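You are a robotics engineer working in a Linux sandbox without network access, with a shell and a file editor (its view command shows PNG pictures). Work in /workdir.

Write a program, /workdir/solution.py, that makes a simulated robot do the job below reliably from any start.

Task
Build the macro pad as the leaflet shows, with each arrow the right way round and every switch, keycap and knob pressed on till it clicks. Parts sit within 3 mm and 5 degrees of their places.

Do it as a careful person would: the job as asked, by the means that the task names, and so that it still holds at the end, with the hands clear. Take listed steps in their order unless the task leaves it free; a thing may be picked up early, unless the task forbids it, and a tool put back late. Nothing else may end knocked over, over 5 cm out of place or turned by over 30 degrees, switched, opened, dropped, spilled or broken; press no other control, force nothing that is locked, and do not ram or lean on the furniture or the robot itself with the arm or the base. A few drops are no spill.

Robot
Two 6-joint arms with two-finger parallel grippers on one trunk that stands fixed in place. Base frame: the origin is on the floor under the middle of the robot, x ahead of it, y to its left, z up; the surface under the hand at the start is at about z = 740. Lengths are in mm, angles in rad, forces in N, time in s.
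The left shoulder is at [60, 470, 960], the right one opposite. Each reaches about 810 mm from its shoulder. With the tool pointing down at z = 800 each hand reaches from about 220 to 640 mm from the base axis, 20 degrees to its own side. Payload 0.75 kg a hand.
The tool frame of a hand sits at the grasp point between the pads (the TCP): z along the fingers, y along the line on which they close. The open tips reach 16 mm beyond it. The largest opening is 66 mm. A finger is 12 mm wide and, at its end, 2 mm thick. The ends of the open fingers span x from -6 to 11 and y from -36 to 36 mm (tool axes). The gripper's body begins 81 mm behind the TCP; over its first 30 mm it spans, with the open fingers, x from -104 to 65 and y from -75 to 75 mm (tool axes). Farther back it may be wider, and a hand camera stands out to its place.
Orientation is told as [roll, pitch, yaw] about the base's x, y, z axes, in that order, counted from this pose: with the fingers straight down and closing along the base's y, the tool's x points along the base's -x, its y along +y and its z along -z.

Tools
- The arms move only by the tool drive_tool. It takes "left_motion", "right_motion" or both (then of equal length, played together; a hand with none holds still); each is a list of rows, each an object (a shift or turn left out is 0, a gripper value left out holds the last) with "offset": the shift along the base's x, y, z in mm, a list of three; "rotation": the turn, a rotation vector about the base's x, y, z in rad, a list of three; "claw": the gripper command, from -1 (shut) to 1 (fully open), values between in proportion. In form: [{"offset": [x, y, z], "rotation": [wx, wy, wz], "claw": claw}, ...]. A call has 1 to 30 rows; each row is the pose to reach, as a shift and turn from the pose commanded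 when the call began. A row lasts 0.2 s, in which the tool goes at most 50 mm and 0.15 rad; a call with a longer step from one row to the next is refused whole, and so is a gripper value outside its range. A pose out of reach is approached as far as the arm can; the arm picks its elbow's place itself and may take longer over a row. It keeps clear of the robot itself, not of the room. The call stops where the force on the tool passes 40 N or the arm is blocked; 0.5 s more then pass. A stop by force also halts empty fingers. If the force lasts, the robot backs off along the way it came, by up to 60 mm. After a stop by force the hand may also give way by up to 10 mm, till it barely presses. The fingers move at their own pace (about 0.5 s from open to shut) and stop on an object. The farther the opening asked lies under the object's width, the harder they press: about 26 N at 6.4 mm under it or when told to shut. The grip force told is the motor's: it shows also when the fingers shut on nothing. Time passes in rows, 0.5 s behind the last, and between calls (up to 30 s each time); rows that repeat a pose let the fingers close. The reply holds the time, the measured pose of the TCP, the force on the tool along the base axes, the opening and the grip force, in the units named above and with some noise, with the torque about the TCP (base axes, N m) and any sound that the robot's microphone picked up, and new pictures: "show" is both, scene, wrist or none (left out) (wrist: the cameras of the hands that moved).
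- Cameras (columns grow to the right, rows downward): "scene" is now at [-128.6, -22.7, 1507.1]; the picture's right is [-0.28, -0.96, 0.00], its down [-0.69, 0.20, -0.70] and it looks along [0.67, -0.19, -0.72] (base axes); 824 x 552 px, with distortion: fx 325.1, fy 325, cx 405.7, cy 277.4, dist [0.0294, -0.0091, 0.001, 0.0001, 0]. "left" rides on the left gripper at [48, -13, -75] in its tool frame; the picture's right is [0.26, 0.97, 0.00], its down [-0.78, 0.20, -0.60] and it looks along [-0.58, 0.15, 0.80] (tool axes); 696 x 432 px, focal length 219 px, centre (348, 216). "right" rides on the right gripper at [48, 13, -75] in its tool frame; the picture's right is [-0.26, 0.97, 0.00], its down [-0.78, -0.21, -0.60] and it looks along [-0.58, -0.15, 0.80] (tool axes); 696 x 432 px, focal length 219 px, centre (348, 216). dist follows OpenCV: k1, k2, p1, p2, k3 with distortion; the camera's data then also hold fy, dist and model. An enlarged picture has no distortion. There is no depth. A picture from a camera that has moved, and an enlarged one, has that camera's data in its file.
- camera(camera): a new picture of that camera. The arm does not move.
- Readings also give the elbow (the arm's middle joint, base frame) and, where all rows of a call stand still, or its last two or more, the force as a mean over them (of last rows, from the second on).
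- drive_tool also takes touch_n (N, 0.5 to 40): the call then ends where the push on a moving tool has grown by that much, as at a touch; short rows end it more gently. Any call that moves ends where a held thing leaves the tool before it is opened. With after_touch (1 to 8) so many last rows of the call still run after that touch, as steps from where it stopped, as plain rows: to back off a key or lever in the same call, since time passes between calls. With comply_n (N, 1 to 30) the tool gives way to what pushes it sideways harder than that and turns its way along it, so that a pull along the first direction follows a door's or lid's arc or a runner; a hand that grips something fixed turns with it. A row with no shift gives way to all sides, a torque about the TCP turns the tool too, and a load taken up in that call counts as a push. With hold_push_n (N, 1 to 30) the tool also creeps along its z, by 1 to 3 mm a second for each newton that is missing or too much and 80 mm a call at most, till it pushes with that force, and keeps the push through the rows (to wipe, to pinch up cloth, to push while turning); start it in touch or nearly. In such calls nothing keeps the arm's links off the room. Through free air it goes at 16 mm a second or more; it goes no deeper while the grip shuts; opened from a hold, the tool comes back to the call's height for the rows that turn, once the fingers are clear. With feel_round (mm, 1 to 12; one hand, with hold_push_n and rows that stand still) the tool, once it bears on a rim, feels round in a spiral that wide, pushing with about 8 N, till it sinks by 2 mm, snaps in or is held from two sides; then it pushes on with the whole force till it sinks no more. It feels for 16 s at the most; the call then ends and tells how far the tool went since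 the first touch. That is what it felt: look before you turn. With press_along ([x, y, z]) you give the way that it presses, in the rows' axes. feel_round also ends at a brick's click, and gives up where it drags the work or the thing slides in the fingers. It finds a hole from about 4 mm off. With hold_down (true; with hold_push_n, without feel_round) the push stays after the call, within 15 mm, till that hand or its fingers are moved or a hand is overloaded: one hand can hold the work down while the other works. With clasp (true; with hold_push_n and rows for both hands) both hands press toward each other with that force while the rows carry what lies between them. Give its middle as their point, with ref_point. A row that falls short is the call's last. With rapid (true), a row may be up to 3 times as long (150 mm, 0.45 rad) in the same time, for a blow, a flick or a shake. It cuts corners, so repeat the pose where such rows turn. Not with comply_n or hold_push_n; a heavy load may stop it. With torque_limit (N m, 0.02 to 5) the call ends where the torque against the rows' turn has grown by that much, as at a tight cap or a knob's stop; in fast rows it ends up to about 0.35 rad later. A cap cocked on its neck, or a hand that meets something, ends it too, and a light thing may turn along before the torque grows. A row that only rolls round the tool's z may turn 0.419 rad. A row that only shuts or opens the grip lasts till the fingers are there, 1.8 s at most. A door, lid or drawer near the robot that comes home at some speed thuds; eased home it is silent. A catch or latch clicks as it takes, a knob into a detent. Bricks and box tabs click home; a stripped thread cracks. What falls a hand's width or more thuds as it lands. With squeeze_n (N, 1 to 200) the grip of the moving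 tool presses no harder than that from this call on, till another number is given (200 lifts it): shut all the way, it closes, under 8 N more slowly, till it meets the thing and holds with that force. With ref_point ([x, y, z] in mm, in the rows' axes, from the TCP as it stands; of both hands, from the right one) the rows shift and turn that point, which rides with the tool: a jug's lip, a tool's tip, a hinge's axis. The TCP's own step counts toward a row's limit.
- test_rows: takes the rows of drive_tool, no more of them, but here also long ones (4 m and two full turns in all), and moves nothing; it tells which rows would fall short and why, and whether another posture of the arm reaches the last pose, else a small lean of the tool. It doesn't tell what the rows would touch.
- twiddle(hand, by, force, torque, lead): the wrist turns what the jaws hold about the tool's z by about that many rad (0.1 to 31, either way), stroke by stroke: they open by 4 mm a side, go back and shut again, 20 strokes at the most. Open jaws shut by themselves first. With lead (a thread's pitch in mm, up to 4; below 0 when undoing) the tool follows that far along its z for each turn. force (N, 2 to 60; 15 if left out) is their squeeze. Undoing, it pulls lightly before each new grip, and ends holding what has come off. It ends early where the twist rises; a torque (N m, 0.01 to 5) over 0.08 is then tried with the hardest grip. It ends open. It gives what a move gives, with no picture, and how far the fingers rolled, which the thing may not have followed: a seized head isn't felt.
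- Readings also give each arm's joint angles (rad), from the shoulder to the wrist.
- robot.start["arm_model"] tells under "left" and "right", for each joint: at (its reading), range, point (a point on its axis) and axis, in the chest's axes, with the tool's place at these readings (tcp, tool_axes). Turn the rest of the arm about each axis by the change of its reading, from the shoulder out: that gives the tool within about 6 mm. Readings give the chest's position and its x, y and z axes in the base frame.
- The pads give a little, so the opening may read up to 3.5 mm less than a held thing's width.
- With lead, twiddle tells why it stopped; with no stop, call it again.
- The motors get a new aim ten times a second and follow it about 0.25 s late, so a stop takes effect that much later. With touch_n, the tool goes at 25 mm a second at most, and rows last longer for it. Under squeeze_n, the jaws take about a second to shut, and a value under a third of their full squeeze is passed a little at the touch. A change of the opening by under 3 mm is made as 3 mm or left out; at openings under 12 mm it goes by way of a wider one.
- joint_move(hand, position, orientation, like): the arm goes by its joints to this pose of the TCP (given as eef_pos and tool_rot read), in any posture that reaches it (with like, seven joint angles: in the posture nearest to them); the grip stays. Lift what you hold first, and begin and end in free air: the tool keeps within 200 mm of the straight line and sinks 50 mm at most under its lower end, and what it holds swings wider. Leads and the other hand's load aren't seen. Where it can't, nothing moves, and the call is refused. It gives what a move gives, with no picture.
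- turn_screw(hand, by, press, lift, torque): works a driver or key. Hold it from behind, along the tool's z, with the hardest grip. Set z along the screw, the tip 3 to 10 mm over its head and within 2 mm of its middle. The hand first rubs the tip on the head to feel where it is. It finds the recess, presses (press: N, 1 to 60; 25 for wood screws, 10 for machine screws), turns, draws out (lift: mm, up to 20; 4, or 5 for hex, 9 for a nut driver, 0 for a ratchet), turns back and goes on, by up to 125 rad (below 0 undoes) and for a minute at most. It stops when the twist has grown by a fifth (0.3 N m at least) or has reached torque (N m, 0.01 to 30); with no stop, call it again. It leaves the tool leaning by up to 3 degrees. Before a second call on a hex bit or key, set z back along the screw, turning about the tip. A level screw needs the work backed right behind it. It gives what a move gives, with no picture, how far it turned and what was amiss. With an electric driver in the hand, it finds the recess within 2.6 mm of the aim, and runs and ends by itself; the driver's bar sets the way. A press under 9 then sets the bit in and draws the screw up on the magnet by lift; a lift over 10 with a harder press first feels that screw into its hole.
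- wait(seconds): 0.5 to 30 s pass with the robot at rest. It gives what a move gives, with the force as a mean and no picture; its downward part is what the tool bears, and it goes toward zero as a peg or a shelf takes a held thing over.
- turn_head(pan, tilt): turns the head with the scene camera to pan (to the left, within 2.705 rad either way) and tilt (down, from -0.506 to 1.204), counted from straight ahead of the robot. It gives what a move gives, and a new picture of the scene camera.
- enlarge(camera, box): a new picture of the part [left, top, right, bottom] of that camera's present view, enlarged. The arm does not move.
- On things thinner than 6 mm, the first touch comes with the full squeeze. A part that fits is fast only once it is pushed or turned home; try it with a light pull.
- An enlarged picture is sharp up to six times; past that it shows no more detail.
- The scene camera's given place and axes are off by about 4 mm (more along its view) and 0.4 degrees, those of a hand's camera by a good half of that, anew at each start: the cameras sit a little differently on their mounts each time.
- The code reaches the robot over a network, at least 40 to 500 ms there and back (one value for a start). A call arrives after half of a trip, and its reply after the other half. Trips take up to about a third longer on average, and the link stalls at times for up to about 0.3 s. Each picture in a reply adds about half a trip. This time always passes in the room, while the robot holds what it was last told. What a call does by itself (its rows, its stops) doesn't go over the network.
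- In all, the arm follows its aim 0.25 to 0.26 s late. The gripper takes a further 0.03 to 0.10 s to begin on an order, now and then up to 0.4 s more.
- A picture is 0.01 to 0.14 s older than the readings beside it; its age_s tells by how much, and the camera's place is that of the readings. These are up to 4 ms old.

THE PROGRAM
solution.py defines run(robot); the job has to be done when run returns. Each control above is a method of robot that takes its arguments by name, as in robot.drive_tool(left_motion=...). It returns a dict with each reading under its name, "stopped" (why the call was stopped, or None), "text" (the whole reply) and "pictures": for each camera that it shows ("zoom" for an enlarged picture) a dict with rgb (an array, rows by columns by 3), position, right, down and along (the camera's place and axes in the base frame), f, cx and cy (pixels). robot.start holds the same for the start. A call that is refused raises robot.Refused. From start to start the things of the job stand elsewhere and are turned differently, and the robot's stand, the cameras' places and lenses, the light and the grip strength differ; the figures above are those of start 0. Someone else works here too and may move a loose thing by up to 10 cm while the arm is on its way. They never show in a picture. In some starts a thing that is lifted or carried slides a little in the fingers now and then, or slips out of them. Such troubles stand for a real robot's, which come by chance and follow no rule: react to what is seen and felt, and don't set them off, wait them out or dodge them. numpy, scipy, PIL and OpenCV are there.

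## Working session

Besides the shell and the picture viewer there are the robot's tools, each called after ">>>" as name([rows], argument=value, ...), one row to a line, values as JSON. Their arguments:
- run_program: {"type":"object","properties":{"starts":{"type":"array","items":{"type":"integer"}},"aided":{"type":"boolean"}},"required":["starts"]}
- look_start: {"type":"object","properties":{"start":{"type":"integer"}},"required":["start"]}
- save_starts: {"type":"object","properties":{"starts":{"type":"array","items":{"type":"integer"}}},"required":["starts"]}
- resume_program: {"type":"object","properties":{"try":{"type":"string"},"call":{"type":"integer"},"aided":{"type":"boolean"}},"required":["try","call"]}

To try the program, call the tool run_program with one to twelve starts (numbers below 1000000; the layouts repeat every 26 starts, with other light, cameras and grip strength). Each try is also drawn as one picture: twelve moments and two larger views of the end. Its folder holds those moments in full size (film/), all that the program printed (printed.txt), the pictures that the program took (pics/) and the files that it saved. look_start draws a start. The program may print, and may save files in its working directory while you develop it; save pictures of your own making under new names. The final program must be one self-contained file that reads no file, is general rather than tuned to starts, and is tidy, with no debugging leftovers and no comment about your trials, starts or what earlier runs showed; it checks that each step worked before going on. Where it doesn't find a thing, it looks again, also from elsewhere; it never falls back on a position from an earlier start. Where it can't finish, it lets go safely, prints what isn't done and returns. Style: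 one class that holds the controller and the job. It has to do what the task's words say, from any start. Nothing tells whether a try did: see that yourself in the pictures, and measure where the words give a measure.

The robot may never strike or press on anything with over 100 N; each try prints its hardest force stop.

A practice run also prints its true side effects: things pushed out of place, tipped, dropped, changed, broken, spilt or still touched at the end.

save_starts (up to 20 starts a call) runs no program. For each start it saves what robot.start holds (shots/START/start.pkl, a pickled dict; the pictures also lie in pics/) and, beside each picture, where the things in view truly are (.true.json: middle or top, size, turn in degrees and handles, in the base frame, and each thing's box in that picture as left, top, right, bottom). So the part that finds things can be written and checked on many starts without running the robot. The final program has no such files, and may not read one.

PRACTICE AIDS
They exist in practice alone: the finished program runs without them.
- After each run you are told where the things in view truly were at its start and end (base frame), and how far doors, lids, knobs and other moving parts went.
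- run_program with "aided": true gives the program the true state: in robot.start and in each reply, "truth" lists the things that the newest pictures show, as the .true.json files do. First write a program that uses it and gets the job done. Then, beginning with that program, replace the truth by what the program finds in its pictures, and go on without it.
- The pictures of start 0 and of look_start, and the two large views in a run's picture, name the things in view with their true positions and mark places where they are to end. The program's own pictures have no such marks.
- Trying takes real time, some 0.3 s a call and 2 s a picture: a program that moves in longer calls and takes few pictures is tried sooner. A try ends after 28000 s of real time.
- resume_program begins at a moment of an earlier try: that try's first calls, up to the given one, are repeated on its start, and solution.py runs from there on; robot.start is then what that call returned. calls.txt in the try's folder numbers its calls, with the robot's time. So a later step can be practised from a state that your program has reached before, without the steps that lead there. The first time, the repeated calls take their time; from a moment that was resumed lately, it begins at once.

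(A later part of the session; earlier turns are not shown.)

```bash
cd /workdir && ls && wc -l src/*.py xp.py
```

```text
__pycache__
base.py
dev.py
e1.py
e10.py
e11.py
e12.py
e13.py
e14.py
e15.py
e16.py
e17.py
e2.py
e3.py
e4.py
e5.py
e6.py
e7.py
e8.py
e9.py
ed.py
lay.py
mk.sh
mont.py
pics
runs
shots
solution.py
src
start0
tmp
xp.py
   89 src/a_geom.py
  157 src/b_shapes.py
  253 src/c_fit.py
   62 src/d_arm.py
  152 src/e_scene.py
  112 src/f_plan.py
  411 src/m_core.py
  151 src/n_plan.py
  278 src/o_job.py
   92 xp.py
 1757 total
```

```bash
cd /workdir && cat src/o_job.py
```

```text
    # ------------------------------------------------------------ handling

    def take(self, thing, way):
        """Grips a thing in the planned way; gives False if a close look shows that the plan needs making anew."""
        hand, grasp = way.hand, thing.grasps[way.grasp]
        planned = thing.frame @ grasp
        self.fly(hand, raised(planned, 28), min(thing.width + 11, 66))
        self.sight(hand, thing)
        change = gap(planned, thing.frame @ grasp)
        if self.check_laid(hand, thing) or norm(change[:3]) > 9 or norm(change[3:]) > 0.15:
            return False
        thing.failures = np.zeros((2, *thing.grasps.shape[:2])) + thing.failures
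        thing.failures[(int(hand is self.hands[1]), *way.grasp)] += 3
        self.settle(hand, thing.frame @ grasp, 1.3, 1.1, 4)
        self.grip(hand, 0)
        if not thing.width - 4 < hand.opening < thing.width + 1.2:
            self.grip(hand, min(thing.width + 11, 66) if hand.opening > 4 else 0)
            raise Mishap(f"the fingers have missed the {thing.name}")
        thing.failures[(int(hand is self.hands[1]), *way.grasp)] -= 3
        off = gap(np.eye(4), inverse(thing.frame @ grasp) @ self.tool(hand))
        hand.hold = hand.first_hold = inverse(grasp @ pose(off[:3] * [1, 0, 1], off[3:] * [0, 1, 0]))
        hand.load, hand.setbacks, thing.frame = thing, 0, None
        return True

    def let_go(self, hand):
        """Eases off, opens a little and draws back upward; gives the pose that the part was left in."""
        thing, tool = hand.load, self.tool(hand)
        hand.load = None
        self.drive(hand, [hand.angles] * 3, min(thing.width + (4 if thing.lean else 8), 66))
        self.travel(hand, raised(tool, 3), raised(tool, 28))
        return tool @ hand.hold

    def put_down(self, hand, spot):
        self.fly(hand, raised(spot, 16) @ inverse(hand.hold))
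        self.see_load(hand)
        self.lead(hand, [raised(spot, height) for height in (12, 8, 5, 2, 0, -1.2, -1.2, -1.2)])
        self.leave_on_bench(hand)

    def leave_on_bench(self, hand):
        thing = hand.load
        left = self.let_go(hand)
        self.believe(thing, flat(*left[:2, 3], TABLE, yaw_of(left)), [2, 2, 0.2, 0.002, 0.002, 0.04])
        thing.failures = 0.0

    def shift(self, thing, way):
        """Moves a part to a free spot of the bench."""
        if self.take(thing, way):
            self.put_down(way.hand, way.stop)

    def move_pad(self, way):
        """Clears the way and slides the pad to its station, leaning on it as hard as the bench holds it back."""
        passage = [Record(frame=frames[0], boxes=self.pad.boxes[:2]) for frames in self.passage(way.stop[None])]
        loose, near = self.in_the_way(way.stop[None])
        for thing in itertools.compress(loose, near[0]):
            onward = self.seat_costs(thing, (way.stop @ thing.seat)[None])[0]
            aside = self.way_round(thing, onward, passage)
            if aside.cost >= OUT_OF_REACH:
                raise Mishap(f"the {thing.name} is in the way and out of reach")
            self.shift(thing, aside)
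        if self.in_the_way(way.stop[None])[1].any() or not self.take(self.pad, way):
            return
        hand, shift = way.hand, gap(passage[0].frame, way.stop)
        pull = SLIDING_FORCE * shift[:3] / norm(shift * [1, 1, 0, 0, 0, 40])
        stops = [self.bearing(hand, step.frame @ inverse(hand.hold), pull) for step in passage[1:]]
        self.drive(hand, stops + stops[-1:] * 2, pace=12)
        self.leave_on_bench(hand)
        self.loosen(self.pad, [5, 5, 0, 0, 0, 0.1])
        self.sight(hand, self.pad)
        self.station = self.pad.frame

    def seat_for(self, hand):
        """The pose on its seat that suits a held part best, in the pad's frame, and what it costs."""
        thing = hand.load
        seats = np.array([thing.seat @ flat(0, 0, 0, 2 * np.pi * turn / thing.symmetry) for turn in range(thing.symmetry)])
        tools = self.pad.frame @ seats @ inverse(hand.hold)
        cost = 1.5 * strain(hand.arm, tools, thing.lean, 0.5) + self.neighbour_costs(thing, tools)
        return seats[cost.argmin()], cost.min()

    def hover(self, hand, height, aside=0.0):
        """Holds a part over its seat, or so far beside it, and measures both; gives the seat's pose."""
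        for _ in range(3):
            seat, cost = self.seat_for(hand)
            if cost >= OUT_OF_REACH:
                raise Mishap(f"the seat of the {hand.load.name} is out of reach")
            posts = np.array([seat @ flat(0, side * aside, height) for side in (1, -1, 0)])
            post = posts[np.argmin(strain(hand.arm, self.pad.frame @ posts @ inverse(hand.hold), 0, 0.5) + (0, 1, 30))]
            goal = self.pad.frame @ post @ inverse(hand.hold)
            self.fly(hand, goal)
            self.see_load(hand)
            self.sight(hand, self.pad)
            change = gap(goal, self.pad.frame @ post @ inverse(hand.hold))
            if norm(change[:3]) < 9 and norm(change[3:]) < 0.1:
                break
        return self.pad.frame @ seat

    def lead(self, hand, frames):
        """Leads the held part through some poses."""
        self.drive(hand, [self.angles_for(hand, frame @ inverse(hand.hold)) for frame in frames])

    def height_over(self, hand, seat):
        return (self.tool(hand) @ hand.hold - seat)[2, 3]

    def lay_in(self, hand):
        """Lowers the board into the case; the plate, which has less play, is led into a corner of the case first."""
        def tipped(short, height, share):
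            share *= thing is self.plate
            turn = share * np.array([-0.115 * side, -0.052, 0])
            return seat @ pose((share * short, -share * side * short, height), turn) @ inverse(hand.hold)

        thing, seat = hand.load, self.hover(hand, 42, 62)
        side, rim = np.sign(apply(inverse(seat), hand.arm.shoulder)[1]), CASE_RIM - thing.seat[2, 3]
        self.fly(hand, tipped(1.6, 24, 1))
        self.see_load(hand)
        self.settle(hand, tipped(1.6, rim + 1.6, 1), 0.9, 1.3, 3, 8)
        way = [tipped(short, rim + 0.3, 1) for short in (1.6, 0.9, 0.2, -0.5, -1.2, -1.2, -1.2)]
        way += [tipped(-1.2, share * (rim + 1.8) - 1.5, share) for share in np.r_[np.linspace(0.9, 0, 10), 0, 0]]
        self.drive(hand, [self.angles_for(hand, tool) for tool in way])
        self.believe(thing, self.let_go(hand), [1, 1, 2, 0.04, 0.03, 0.02])
        self.sight(hand, thing)
        self.check_laid(hand, thing)

    def check_laid(self, hand, thing):
        """Counts the board or the plate in if a close look shows all its corners at their places."""
        def offset():
            return np.abs(apply(inverse(self.pad.frame @ thing.seat) @ thing.frame, corners) - corners).max()

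        corners = rectangle(124, 56, 0)
        if thing is self.remaining()[0] and not thing.lean and self.pad.frame is not None and offset() < 9:
            self.sight(hand, self.pad)
            if offset() < 2.8:
                self.count_in(thing)
        return thing.seated

    def count_in(self, thing):
        """From now on the part is a piece of the pad."""
        thing.seated, thing.frame = True, None
        self.pad.shape = combined([(self.pad.shape, np.eye(4)), (thing.shape, thing.seat)])
        self.pad.boxes = np.r_[self.pad.boxes, thing.boxes + np.r_[thing.seat[:3, 3], 0, 0, 0, 0]]
        if thing is self.plate:
            self.pad.grasps, self.pad.width, self.pad.failures = thing.seat @ thing.grasps, thing.width, 0.0

    def feel_in(self, hand, seat, aside):
        """Tips the part, sets it on the rim of its seat, slides it till its low side catches, and rights it."""
        thing = hand.load
        low = (hand.arm.shoulder - seat[:3, 3]) * [1, 1, 0]
        if thing.kind != "knob":
            low = seat[:3, :2] @ np.where(low @ seat[:3, :2] < 0, -1, 1)
        low /= norm(low)
        back = low if thing.kind == "switch" else -low
        rim = moved(raised(seat, thing.drop), aside * np.cross(UP, low))
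        deep, force = (1.5, 3.0) if thing.kind == "knob" else (0.9, 2.2)

        def tipped(short, height, share=1.0):
            return moved(rim, np.r_[height * UP - short * back, share * thing.lean * np.cross(UP, low)]) @ inverse(hand.hold)

        self.settle(hand, tipped(2.3, 3.5), 0.9, 1.5, 3, 10)
        self.drive(hand, [self.angles_for(hand, tipped(2.3, height)) for height in (2, 0.5, -deep, -deep, -deep)])
        self.drive(hand, [self.bearing(hand, tipped(2.3 * max(1 - 1.4 * share, 0), -deep - share), share * force * back)
                          for share in np.r_[np.linspace(0.08, 1, 13), 1, 1]])
        self.drive(hand, [self.bearing(hand, tipped(0, -deep - 1 - 1.6 * share, 1 - share), min(2 - 2 * share, 1) * force * back)
                          for share in np.r_[np.linspace(0.15, 1, 7), 1, 1]])

    def press_home(self, hand, seat):
        """Follows a part down as far as it sinks freely; once it is near its seat, pushes till it snaps."""
        def push(force):
            self.drive(hand, [self.bearing(hand, raised(goal, self.height_over(hand, seat)), -force * UP)] * 4)

        goal = moved(seat, (self.tool(hand) @ hand.hold - seat)[:3, 3] * [1, 1, 0]) @ inverse(hand.hold)
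        while (height := self.height_over(hand, seat)) > 3.5 and not self.snapped:
            push(8)
            if self.height_over(hand, seat) > max(height - 1, 3.5):
                return
        for force in (7, 14, 20, 26):
            if not self.snapped:
                push(force)

    def snap_on(self, hand):
        thing, self.snapped = hand.load, False
        for aside in (0, 0, 0.9, -0.9, 0):
            seat = self.hover(hand, thing.drop + 20)
            self.feel_in(hand, seat, aside)
            self.press_home(hand, seat)
            if self.snapped:
                self.count_in(thing)
                self.let_go(hand)
                return
            self.travel(hand, self.tool(hand), raised(self.tool(hand), thing.drop + 4))
        raise Mishap(f"the {thing.name} does not snap on")

    # ------------------------------------------------------------ the job

    def prepare(self):
        """Finds the things, and has each hand look at the large ones to learn how its readings are off."""
        for hand in self.hands:
            self.reset_aim(hand)
        self.survey()
        for hand in self.hands[::-1]:
            large = [thing for thing in self.lying() if not thing.lean]
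            large.sort(key=lambda thing: thing is not self.plate)
            for index, thing in enumerate(large):
                outward = (thing.frame[:3, 3] - hand.arm.shoulder) * [1, 1, 0]
                place = hand.arm.shoulder + outward * min(1, (500, 550, 520)[index] / norm(outward))
                yaw = np.arctan2(outward[1], outward[0]) + (0, 0.7, -0.7)[index]
                self.fly(hand, flat(*place[:2], TABLE + (130, 100, 110)[index], yaw) @ pose(turn=(0, -0.15 * index, 0)) @ DOWNWARD, 66)
                if index == 0:
                    self.find_fingers(hand)
                self.locate(self.look(hand, apply(thing.frame, thing.shape.corners), 45 if index == 0 else 25), thing)

    def build_in(self, hand):
        if hand.load.lean:
            self.snap_on(hand)
        else:
            self.lay_in(hand)
            self.station = None
            self.survey()

    def advance(self, parts):
        """Does the next thing that brings one of these parts nearer to its seat."""
        if self.pad.frame is None or all(thing.frame is None for thing in parts):
            self.survey()
            if self.pad.frame is None or all(thing.frame is None for thing in parts):
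                raise Mishap("a part is not to be seen")
        thing = self.next_part([thing for thing in parts if thing.frame is not None])
        way = self.best_way(thing)
        unsettled = self.station is None or norm(gap(self.station, self.pad.frame) * [1, 1, 0, 0, 0, 120]) > 15
        if unsettled and (thing.lean or way.stop is not None or way.cost > 1.5 * DETOUR):
            slide = self.best_station()
            if slide.cost < self.station_costs(self.pad.frame[None])[0]:
                return self.move_pad(slide)
            self.station = self.pad.frame
        if way.cost >= OUT_OF_REACH:
            self.station = None
            raise Mishap(f"the {thing.name} is out of reach")
        if way.stop is not None:
            self.shift(thing, way)
        elif self.take(thing, way):
            self.build_in(way.hand)

    def recover(self, parts):
        """Draws the hands back, takes a fresh look, and goes on with what a hand still holds."""
        for hand in self.hands:
            if hand.load is self.pad:
                self.let_go(hand)
            if hand.load is not None and not self.holds(hand):
                hand.load = None
            if not hand.parked:
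                self.travel(hand, self.tool(hand), raised(self.tool(hand), 30))
                self.reset_aim(hand)
        self.survey()
        for hand in self.hands:
            if hand.load is not None:
                hand.setbacks += 1
                if hand.setbacks == 1 and hand.load in parts and self.pad.frame is not None and self.seat_for(hand)[1] < 15:
                    self.build_in(hand)
                else:
                    self.put_down(hand, self.free_spot(hand))

    def run(self):
        mishaps, ready, upset = 0, False, False
        while self.remaining() and mishaps < 12:
            parts = next(parts for parts in ([thing for thing in step if not thing.seated] for step in self.steps) if parts)
            try:
                if upset:
                    self.recover(parts)
                    upset = False
                elif not ready:
                    self.prepare()
                    ready = True
                else:
                    self.advance(parts)
            except (Mishap, self.robot.Refused) as mishap:
                print(f"Trouble: {mishap}")
                mishaps, upset = mishaps + 1, True
        for hand in self.hands:
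            self.park(hand)
        if self.remaining():
            print("Not built in:", ", ".join(thing.name for thing in self.remaining()))
```

```bash
cd /workdir && cat src/m_core.py
```

```text
# ---------------------------------------------------------------- the controller and the job

STIFFNESS = np.array([45.0, 260.0, 230.0, 13.0, 120.0, 10.0]) * 1000
SAG = np.array([0.0, 0.018, 0.014, 0.025, 0.0, 0.0])
FRICTION = np.array([0.0015, 0.007, 0.007, 0.0015, 0.004, 0.0025])
LOAD_FRICTION = np.array([0.0, 0.007, 0.001, 0.0, 0.0, 0.0])
ARM_DOUBT = np.array([0.012, 0.02, 0.02, 0.04, 0.04, 0.07, 0.01, 0.01, 1.2])
HEAD_DOUBT = np.array([4, 4, 4, 0.007, 0.007, 0.007])
SIGHT_DOUBT = np.diag(np.array([0.35, 0.35, 0.35, 0.004, 0.004, 0.002]) ** 2)
HOLD_DOUBT, SLIDE_DOUBT = np.array([1.0, 0.4, 0.5, 0.015, 0.03, 0.015]), np.array([3.0, 0.5, 3.0, 0.04, 0.2, 0.1])
CRUISE, SLIDING_FORCE = TABLE + 50, 2.0


class Mishap(Exception):
    """A step did not work out; the robot takes a fresh look and plans anew."""


class MacroPadBuilder:
    def __init__(self, robot):
        self.robot, self.chance, self.snapped = robot, np.random.default_rng(0), False
        self.errors, self.doubt, self.things = np.zeros(0), np.zeros((0, 0)), []
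        self.clutter, self.front, self.station = None, None, None
        start = robot.start
        chest = pose(start["chest position"], turn_of(np.array(start["chest axes"]).T))
        self.head = Record(name="scene", slot=self.new_slot(HEAD_DOUBT))
        self.hands = [Record(name=name, arm=arm_of(start["arm_model"][name], chest), slot=self.new_slot(ARM_DOUBT),
                             lag=np.zeros(6), slip=np.zeros(6), load=None, parked=False) for name in ("left", "right")]
        self.read(start)
        for hand in self.hands:
            hand.lens = view_of(start["pictures"][hand.name])
            hand.told_mount = hand.mount = inverse(hand.reading) @ hand.lens.frame
        self.pad = self.new_thing("case", "case", case_shape(), None)
        self.board = self.new_thing("board", "board", board_shape(), flat(0, 0, CASE_FLOOR))
        self.plate = self.new_thing("plate", "plate", plate_shape(), flat(0, 0, BOARD_TOP))
        switches = [self.new_thing("switch", "switch", switch_shape(), flat(*spot, BOARD_TOP)) for spot in KEY_SPOTS]
        caps = [self.new_thing(colour, "cap", cap_shape(colour), flat(*spot, CAP_SEAT))
                for colour, spot in zip(CAP_MARKS, KEY_SPOTS)]
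        knobs = [self.new_thing(colour, "knob", knob_shape(), flat(*spot, KNOB_SEAT)) for colour, spot in KNOB_SPOTS.items()]
        for cap in caps:
            cap.symmetry = 4 if CAP_MARKS[cap.name] in ("dot", "square") else 1
        self.steps = [[self.board], [self.plate], switches, caps, knobs]

    # ------------------------------------------------------------ what the robot believes

    def new_slot(self, deviations):
        slot = slice(len(self.errors), len(self.errors) + len(deviations))
        self.errors, self.doubt = np.pad(self.errors, (0, len(deviations))), np.pad(self.doubt, (0, len(deviations)))
        self.doubt[slot, slot] = np.diag(np.square(deviations))
        return slot

    def new_thing(self, name, sort, shape, seat):
        thing = Record(name=name, kind=sort, shape=shape, seat=seat, seated=False, frame=None, failures=0.0,
                       misses=[], slot=self.new_slot(np.ones(6)), **KINDS[sort])
        self.things.append(thing)
        return thing

    def believe(self, thing, frame, deviations):
        thing.frame = frame
        self.doubt[thing.slot, :] = self.doubt[:, thing.slot] = 0
        self.loosen(thing, deviations)

    def loosen(self, thing, deviations):
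        self.doubt[thing.slot, thing.slot] += np.diag(np.square(deviations))

    def read(self, reply):
        for hand in self.hands:
            turn = Rotation.from_euler("xyz", reply[hand.name + "_tool_rot"]).as_rotvec()
            hand.reading = pose(reply[hand.name + "_eef_pos"], turn) @ DOWNWARD
            hand.angles = solve(hand.arm, hand.reading)
            hand.opening = reply[hand.name + "_opening"]
            hand.force = np.array(reply[hand.name + "_contact_force"])
            hand.joints = list(reply[hand.name + "_joint angles"])
        self.snapped |= any("heard" in line and "snap" in line for line in reply["text"].splitlines())
        return reply

    def joint_effect(self, hand, angles):
        """How the arm's errors (six offsets, two sags under its weight, the hand's length) bend its joints."""
        effect = np.eye(6, 9)
        effect[[1, 2], [6, 7]] = chain(hand.arm, angles)[1][2, 1:3] / 500
        return effect

    def true_tool(self, hand, angles):
        """Where the tool truly is at these joint readings, and how that depends on the arm's errors."""
        effect, errors = self.joint_effect(hand, angles), self.errors[hand.slot]
        tool, slopes = chain(hand.arm, angles + effect @ errors)
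        slopes = slopes @ effect
        slopes[:3, 8] = tool[:3, 2]
        return tool @ flat(0, 0, errors[8]), slopes

    def tool(self, hand):
        return self.true_tool(hand, hand.angles)[0]

    def angles_for(self, hand, tool):
        errors = self.errors[hand.slot]
        angles = solve(hand.arm, tool @ flat(0, 0, -errors[8]))
        return angles - self.joint_effect(hand, angles) @ errors

    def place_view(self, view):
        """Gives a view its camera's true pose and that pose's dependence on the errors."""
        if view.eye is self.head:
            view.frame, view.slopes = moved(view.told, self.errors[self.head.slot]), np.eye(6)
        else:
            view.tool, slopes = self.true_tool(view.eye, solve(view.eye.arm, view.told @ inverse(view.eye.told_mount)))
            view.frame = view.tool @ view.eye.mount
            view.slopes = lever(view.frame[:3, 3] - view.tool[:3, 3]) @ slopes

    def sight_slopes(self, view, thing):
        slopes = np.zeros((6, len(self.errors)))
        slopes[:, thing.slot] = np.eye(6)
        slopes[:, view.eye.slot] = -lever(thing.frame[:3, 3] - view.frame[:3, 3]) @ view.slopes
        return slopes

    def sight_doubt(self, view, thing):
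        slopes, depth = self.sight_slopes(view, thing), 0.004 * np.r_[thing.frame[:3, 3] - view.frame[:3, 3], 0, 0, 0]
        return slopes @ self.doubt @ slopes.T + SIGHT_DOUBT + np.outer(depth, depth)

    def learn(self, view, thing, found):
        """Iterated Kalman update of the cameras' errors and of all poses with one sighting."""
        seen, total = inverse(view.frame) @ found.frame, np.zeros(len(self.errors))
        for _ in range(3):
            slopes = self.sight_slopes(view, thing)
            mix = np.eye(6) + found.firmness @ self.sight_doubt(view, thing)
            gain = self.doubt @ slopes.T @ np.linalg.inv(mix)
            step = gain @ (found.firmness @ (gap(thing.frame, view.frame @ seen) + slopes @ total) + found.pull) - total
            total += step
            self.errors += step
            for other in self.things:
                if other.frame is not None:
                    other.frame = moved(other.frame, step[other.slot])
            self.place_view(view)
        self.doubt -= gain @ found.firmness @ slopes @ self.doubt
        self.doubt = (self.doubt + self.doubt.T) / 2
        thing.frame = view.frame @ seen

    # ------------------------------------------------------------ looking

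    def view_from(self, hand):
        """What a hand's camera would see now, without the picture."""
        view = Record(eye=hand, told=hand.reading @ hand.told_mount, f=hand.lens.f, middle=hand.lens.middle)
        self.place_view(view)
        return view

    def look(self, hand, points, margin):
        """An enlarged picture of a hand's camera that takes in these points with a margin (mm)."""
        camera = self.view_from(hand)
        size = np.array(hand.lens.rgb.shape[1::-1])
        pixels = np.clip(project(camera, points), 0, size)
        border = margin * camera.f / norm(np.mean(points, 0) - camera.frame[:3, 3])
        half = size / 2 * np.clip(np.max((np.ptp(pixels, axis=0) + 2 * border) / size), 1 / 6, 0.99)
        middle = np.clip((pixels.min(0) + pixels.max(0)) / 2, half, size - half)
        box = np.rint(np.r_[middle - half, middle + half]).astype(int).tolist()
        view = view_of(self.robot.enlarge(camera=hand.name, box=box)["pictures"]["zoom"])
        view.eye, view.told = hand, view.frame
        self.place_view(view)
        view.screens = placed(finger_solids(hand.opening, 0.8), view.tool)
        return view

    def find_fingers(self, hand):
        """Measures where the hand's camera sits, from the open fingertips in its picture."""
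        shape = fingertips_shape(hand.opening)
        view = self.look(hand, apply(self.tool(hand), shape.corners), 5)
        view.frame, view.screens = hand.mount, []
        starts = search(view, shape, [flat(0, 0, z) for z in (-4, 0, 4)], 45, coarse=2)
        found = max((fit([view], shape, start, [4, 4, 4, 0.005, 0.005, 0.005]) for start in starts),
                    key=lambda result: result.score)
        if found.score > 0.55:
            hand.mount = inverse(found.frame) @ hand.mount
        return found.score > 0.55

    def match_in(self, view, shape, frame, doubt):
        """The best fit of a shape near a pose that is known within a covariance."""
        deviations = np.sqrt(np.diag(doubt))
        scale = view.f / norm(frame[:3, 3] - view.frame[:3, 3])
        reach = min(3 * norm(deviations[:3]) * scale, 240)
        radius = norm(shape.corners).max()
        step = max(7 / (radius * scale), 0.04)
        turns = step * np.arange(-int(min(2.5 * deviations[5], 0.8) / step), int(min(2.5 * deviations[5], 0.8) / step) + 1)
        starts = [frame]
        if reach > 12 or len(turns) > 1:
            starts += search(view, shape, [moved(frame, np.r_[0, 0, 0, 0, 0, turn]) for turn in turns], reach,
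                             coarse=3 if scale * radius > 45 else 2)
        results = [fit([view], shape, start, 2 * doubt, (18, 9, 5, 3), frame) for start in starts]
        return max(results, key=lambda result: result.score)

    def screened(self, view, thing, place):
        """The view, with the other things near a place as screens."""
        others = [other for other in self.lying(thing) if norm(other.frame[:3, 3] - place) < 130]
        screens = [solid for other in others for solid in placed(other.shape.solids, other.frame)]
        return Record(**{**vars(view), "screens": view.screens + screens})

    @staticmethod
    def misses_at(thing, frame):
        """How often a close look has failed to confirm a thing at about this place."""
        return sum(norm(place - frame[:2, 3]) < 12 for place in thing.misses)

    def locate(self, view, thing):
        """Looks for a thing where it is believed to be, and learns from what the view shows of it."""
        screened = self.screened(view, thing, thing.frame[:3, 3])
        found = self.match_in(screened, thing.shape, thing.frame, self.sight_doubt(view, thing))
        if thing.kind == "cap" and thing.symmetry == 1:
            thing.frame = thing.frame @ self.arrow_turn(screened, thing, found.frame)
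            found = self.match_in(screened, thing.shape, thing.frame, self.sight_doubt(view, thing))
        if found.score < thing.near_score - 0.05 * min(self.misses_at(thing, thing.frame), 2):
            return False
        self.learn(view, thing, found)
        return True

    @staticmethod
    def arrow_turn(view, cap, frame):
        """The quarter turn that lays the model's arrow on the arrow that is seen."""
        return max((flat(0, 0, 0, quarter * np.pi / 2) for quarter in range(4)),
                   key=lambda turn: fit([view], cap.shape, frame @ turn, [0.3, 0.3, 0.3, 0.01, 0.01, 0.02], (4,)).score)

    def sight(self, hand, thing):
        """Looks closely at a thing that may have shifted a little."""
        self.loosen(thing, [2.2, 2.2, 0, 0, 0, 0.02 if not thing.lean else 0.06])
        margin = 2.5 * np.sqrt(np.trace(self.sight_doubt(self.view_from(hand), thing)[:3, :3]))
        view = self.look(hand, apply(thing.frame, thing.shape.corners), margin)
        if hand.load is not None:
            view.screens += placed(hand.load.shape.solids, view.tool @ hand.hold)
        if not self.locate(view, thing):
            thing.misses.append(thing.frame[:2, 3])
            raise Mishap(f"the {thing.name} is not where it was")

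    def see_load(self, hand):
        """Measures how a part sits in the fingers: as it was taken, unless it has slid."""
        thing = hand.load
        view = self.look(hand, apply(self.tool(hand) @ hand.hold, thing.shape.corners), 8)
        start = view.tool @ hand.first_hold
        spread = lever(start[:3, 3] - apply(view.tool, (3, 0, 13))) @ np.kron(np.eye(2), view.tool[:3, :3])
        firm, slid = (self.match_in(view, thing.shape, start, spread @ np.diag(doubt ** 2) @ spread.T)
                      for doubt in (HOLD_DOUBT, SLIDE_DOUBT))
        found = slid if slid.score > firm.score + 0.06 else firm
        if found.score < 0.75 * thing.near_score:
            raise Mishap(f"the {thing.name} sits badly in the fingers")
        hand.hold = inverse(view.tool) @ found.frame
        if found is slid:
            hand.first_hold = hand.hold

    def scene_view(self):
        """The whole bench from the head, put together from six enlarged pictures."""
        whole = view_of(self.read(self.robot.turn_head(pan=0.0, tilt=0.85))["pictures"]["scene"])
        size = np.array(whole.rgb.shape[1::-1]) / 6
        middle = project(whole, (500, 0, TABLE))
        corners = [middle + (size - 4) * (column, row) for column in (-1.5, -0.5, 0.5) for row in (-1, 0)]
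        boxes = [np.rint(np.r_[corner - 2, corner - 2 + size]).astype(int).tolist() for corner in corners]
        view = stitched([view_of(self.robot.enlarge(camera="scene", box=box)["pictures"]["zoom"]) for box in boxes])
        view.eye, view.told = self.head, view.frame
        self.place_view(view)
        return view

    def adopt(self, view, things, sightings):
        """Takes the best sightings as the places of things that look alike."""
        def merit(found):
            return found.score - 0.1 * sum(self.misses_at(thing, found.frame) for thing in things)

        sightings = sorted((found for found in sightings if found.score >= things[0].far_score), key=merit, reverse=True)
        seen_from = inverse(view.frame)
        for thing, found in zip(things, sightings):
            perched = thing.kind in ("board", "plate")
            found.frame = view.frame @ seen_from @ found.frame
            if perched:
                self.believe(thing, found.frame, [30, 30, 8, 0.3, 0.3, 0.3])
            else:
                self.believe(thing, flat(*found.frame[:2, 3], TABLE, yaw_of(found.frame)), [30, 30, 0.2, 0.002, 0.002, 0.1])
            self.learn(view, thing, found)
            self.loosen(thing, np.multiply(perched, [0, 0, 3, 0.04, 0.04, 0]))

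    def find_things(self, view):
        """Searches a view for all things whose place is not known: the large ones from the top down, then the rest."""
        for thing in self.missing()[::-1]:
            if not thing.lean:
                bench = bench_map(view, TABLE + 10)
                self.adopt(view, [thing], distinct(fit_large(self.screened(view, thing, place), thing, place, yaw)
                                                   for place, yaw in large_leads(bench, thing)))
        bench = bench_map(view, TABLE + 10)
        for name in dict.fromkeys(thing.name for thing in self.missing() if thing.lean):
            alike = [thing for thing in self.missing() if thing.name == name]
            known = covered(view, bench.height, [apply(thing.frame, thing.shape.corners) for thing in self.lying()])
            self.adopt(view, alike, distinct(fit_small(self.screened(view, alike[0], place), alike[0], place, merit)
                                             for place, merit in small_leads(bench, alike[0], known)))

    def survey(self):
        """Clears the view, forgets where things were and finds them anew."""
        for hand in self.hands:
            self.park(hand)
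        view = self.scene_view()
        for thing in self.things:
            thing.frame = None
        self.find_things(view)
        bodies = [apply(thing.frame, thing.shape.corners) for thing in self.lying()]
        self.clutter = clutter_of(bench_map(view, TABLE), covered(view, TABLE, bodies))
        if self.front is None and bodies:
            self.front = np.concatenate(bodies)[:, 0].min() - 6

    # ------------------------------------------------------------ moving

    def command(self, hand):
        """The pose to ask for so that the joints come to their planned angles in spite of weight and friction."""
        levers = -chain(hand.arm, hand.plan)[1][2] / 500
        friction = hand.slip * (FRICTION + LOAD_FRICTION * np.abs(levers))
        return chain(hand.arm, hand.plan - SAG * levers + friction + hand.lag)[0]

    def reset_aim(self, hand):
        """Sets the commanded pose outright, since rows only tell changes to it."""
        hand.plan = hand.angles
        hand.aim = self.command(hand)
        turn = Rotation.from_matrix((hand.aim @ DOWNWARD)[:3, :3]).as_euler("xyz")
        try:
            self.read(self.robot.joint_move(hand=hand.name, position=hand.aim[:3, 3].tolist(), orientation=turn.tolist(),
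                                            like=hand.joints))
        except self.robot.Refused:
            hand.aim = hand.reading

    def drive(self, hand, stops, opening=None, pace=38.0, **options):
        """Leads a hand through postures (joint angles), in rows of at most `pace` mm."""
        aims = []
        for stop in stops:
            last = hand.plan
            speeds = np.array([chain(hand.arm, last + share * (stop - last))[1] @ (stop - last) for share in (0, 0.5, 1)])
            count = int(max(norm(speeds[:, :3]).max() / pace, norm(speeds[:, 3:]).max() / 0.115)) + 1
            for hand.plan in np.linspace(last, stop, count + 1)[1:]:
                hand.slip = np.clip(hand.slip + (stop - last) / count / 0.001, -1, 1)
                aims.append(self.command(hand))
        while aims:
            origin, rows = hand.aim, []
            while aims and len(rows) < 30 and (not rows or norm(rows[-1]["rotation"]) < 1.6):
                step = gap(hand.aim, aims[0])
                excess = max(norm(step[:3]) / 49, norm(step[3:]) / 0.145)
                hand.aim = aims.pop(0) if excess <= 1 else moved(hand.aim, step / np.ceil(excess))
                step = gap(origin, hand.aim)
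                rows.append({"offset": step[:3].tolist(), "rotation": step[3:].tolist()})
            if opening is not None:
                rows[0]["claw"] = opening / 33 - 1
            reply = self.read(self.robot.drive_tool(**{hand.name + "_motion": rows}, **options))
            if reply["stopped"]:
                hand.plan, hand.aim = hand.angles, hand.reading
                raise Mishap(reply["stopped"])
            if hand.load is not None and not self.holds(hand):
                hand.plan = solve(hand.arm, hand.aim) if aims else hand.plan
                raise Mishap(f"the {hand.load.name} has slipped out")

    @staticmethod
    def holds(hand):
        return hand.opening > hand.load.width - 4.2

    def travel(self, hand, *tools, opening=None):
        stops = [self.angles_for(hand, tool) for tool in tools]
        self.drive(hand, stops + stops[-1:] * 2, opening)

    def grip(self, hand, opening, **options):
        self.drive(hand, [hand.plan] * 3, opening, **options)

    def bearing(self, hand, tool, force):
        """The posture to aim for so that the tool, held back at this pose, exerts a force."""
        angles = self.angles_for(hand, tool)
        return angles + np.asarray(force, float) @ chain(hand.arm, angles)[1][:3] / STIFFNESS

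    def way_down(self, hand, goal, height):
        """Postures that come down on a pose so that every joint slides the same way each time."""
        target = self.angles_for(hand, goal)
        above = self.angles_for(hand, raised(goal, height)) - target
        slack = np.where(above < -0.001, -1, 1) * np.maximum([0.002, 0, 0.007, 0.003, 0, 0.003] - np.abs(above), 0)
        return [target + share * (above + slack) for share in (1, 1, 0.55, 0.2, 0, 0, 0)]

    def settle(self, hand, goal, sideways, upright, tries, height=12.0):
        """Comes down on a pose again and again, learning how the joints trail, until the tool is near enough."""
        for _ in range(tries):
            self.drive(hand, self.way_down(hand, goal, height))
            error = gap(goal, self.tool(hand))
            if norm(error[:2]) < sideways and abs(error[2]) < upright and norm(error[3:]) < 0.015:
                return
            hand.lag = hand.lag + 0.6 * np.clip(hand.plan - hand.angles, -0.015, 0.015)
        if norm(error[:3]) > 4.5:
            raise Mishap("the hand does not get to its place")

    def cruising(self, hand, tool):
        """The pose, raised so that the fingers and their load pass over everything on the bench."""
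        points = hand_points(hand.opening)[:-14]
        if hand.load is not None:
            points = np.r_[points, apply(hand.hold, hand.load.shape.corners)]
        return raised(tool, max(CRUISE - apply(tool, points)[:, 2].min(), 0))

    def way_across(self, hand, goal):
        here = self.true_tool(hand, hand.plan)[0]
        step = gap(here, goal)
        if norm(step[:2]) < 12 and norm(step[3:]) < 0.15:
            return []
        start, end = (self.angles_for(hand, self.cruising(hand, tool)) for tool in (here, goal))
        count = 2 + int(max(norm(step[:3]) / 110, np.abs(end - start).max() / 0.8))
        return [self.angles_for(hand, self.cruising(hand, self.true_tool(hand, angles)[0]))
                for angles in np.linspace(start, end, count)]

    def park(self, hand):
        """Takes a hand to its own side, out of the head's view and the other hand's way."""
        if not hand.parked:
            goal = flat(270, 0.92 * hand.arm.shoulder[1], 1020) @ DOWNWARD
            self.drive(hand, self.way_across(hand, goal) + [self.angles_for(hand, goal)])
            hand.parked = True

    def fly(self, hand, goal, opening=None):
        """Takes a hand over everything on the bench to a pose in free air."""
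        self.park(self.hands[hand is self.hands[0]])
        hand.parked, hand.lag = False, 0.6 * hand.lag
        self.drive(hand, self.way_across(hand, goal) + self.way_down(hand, goal, 10), opening)
        error = gap(goal, self.tool(hand))
        if norm(error[:3]) > 18 or norm(error[3:]) > 0.12:
            raise Mishap("the arm has fallen short")
        hand.lag = hand.lag + 0.4 * np.clip(hand.plan - hand.angles, -0.015, 0.015)
```

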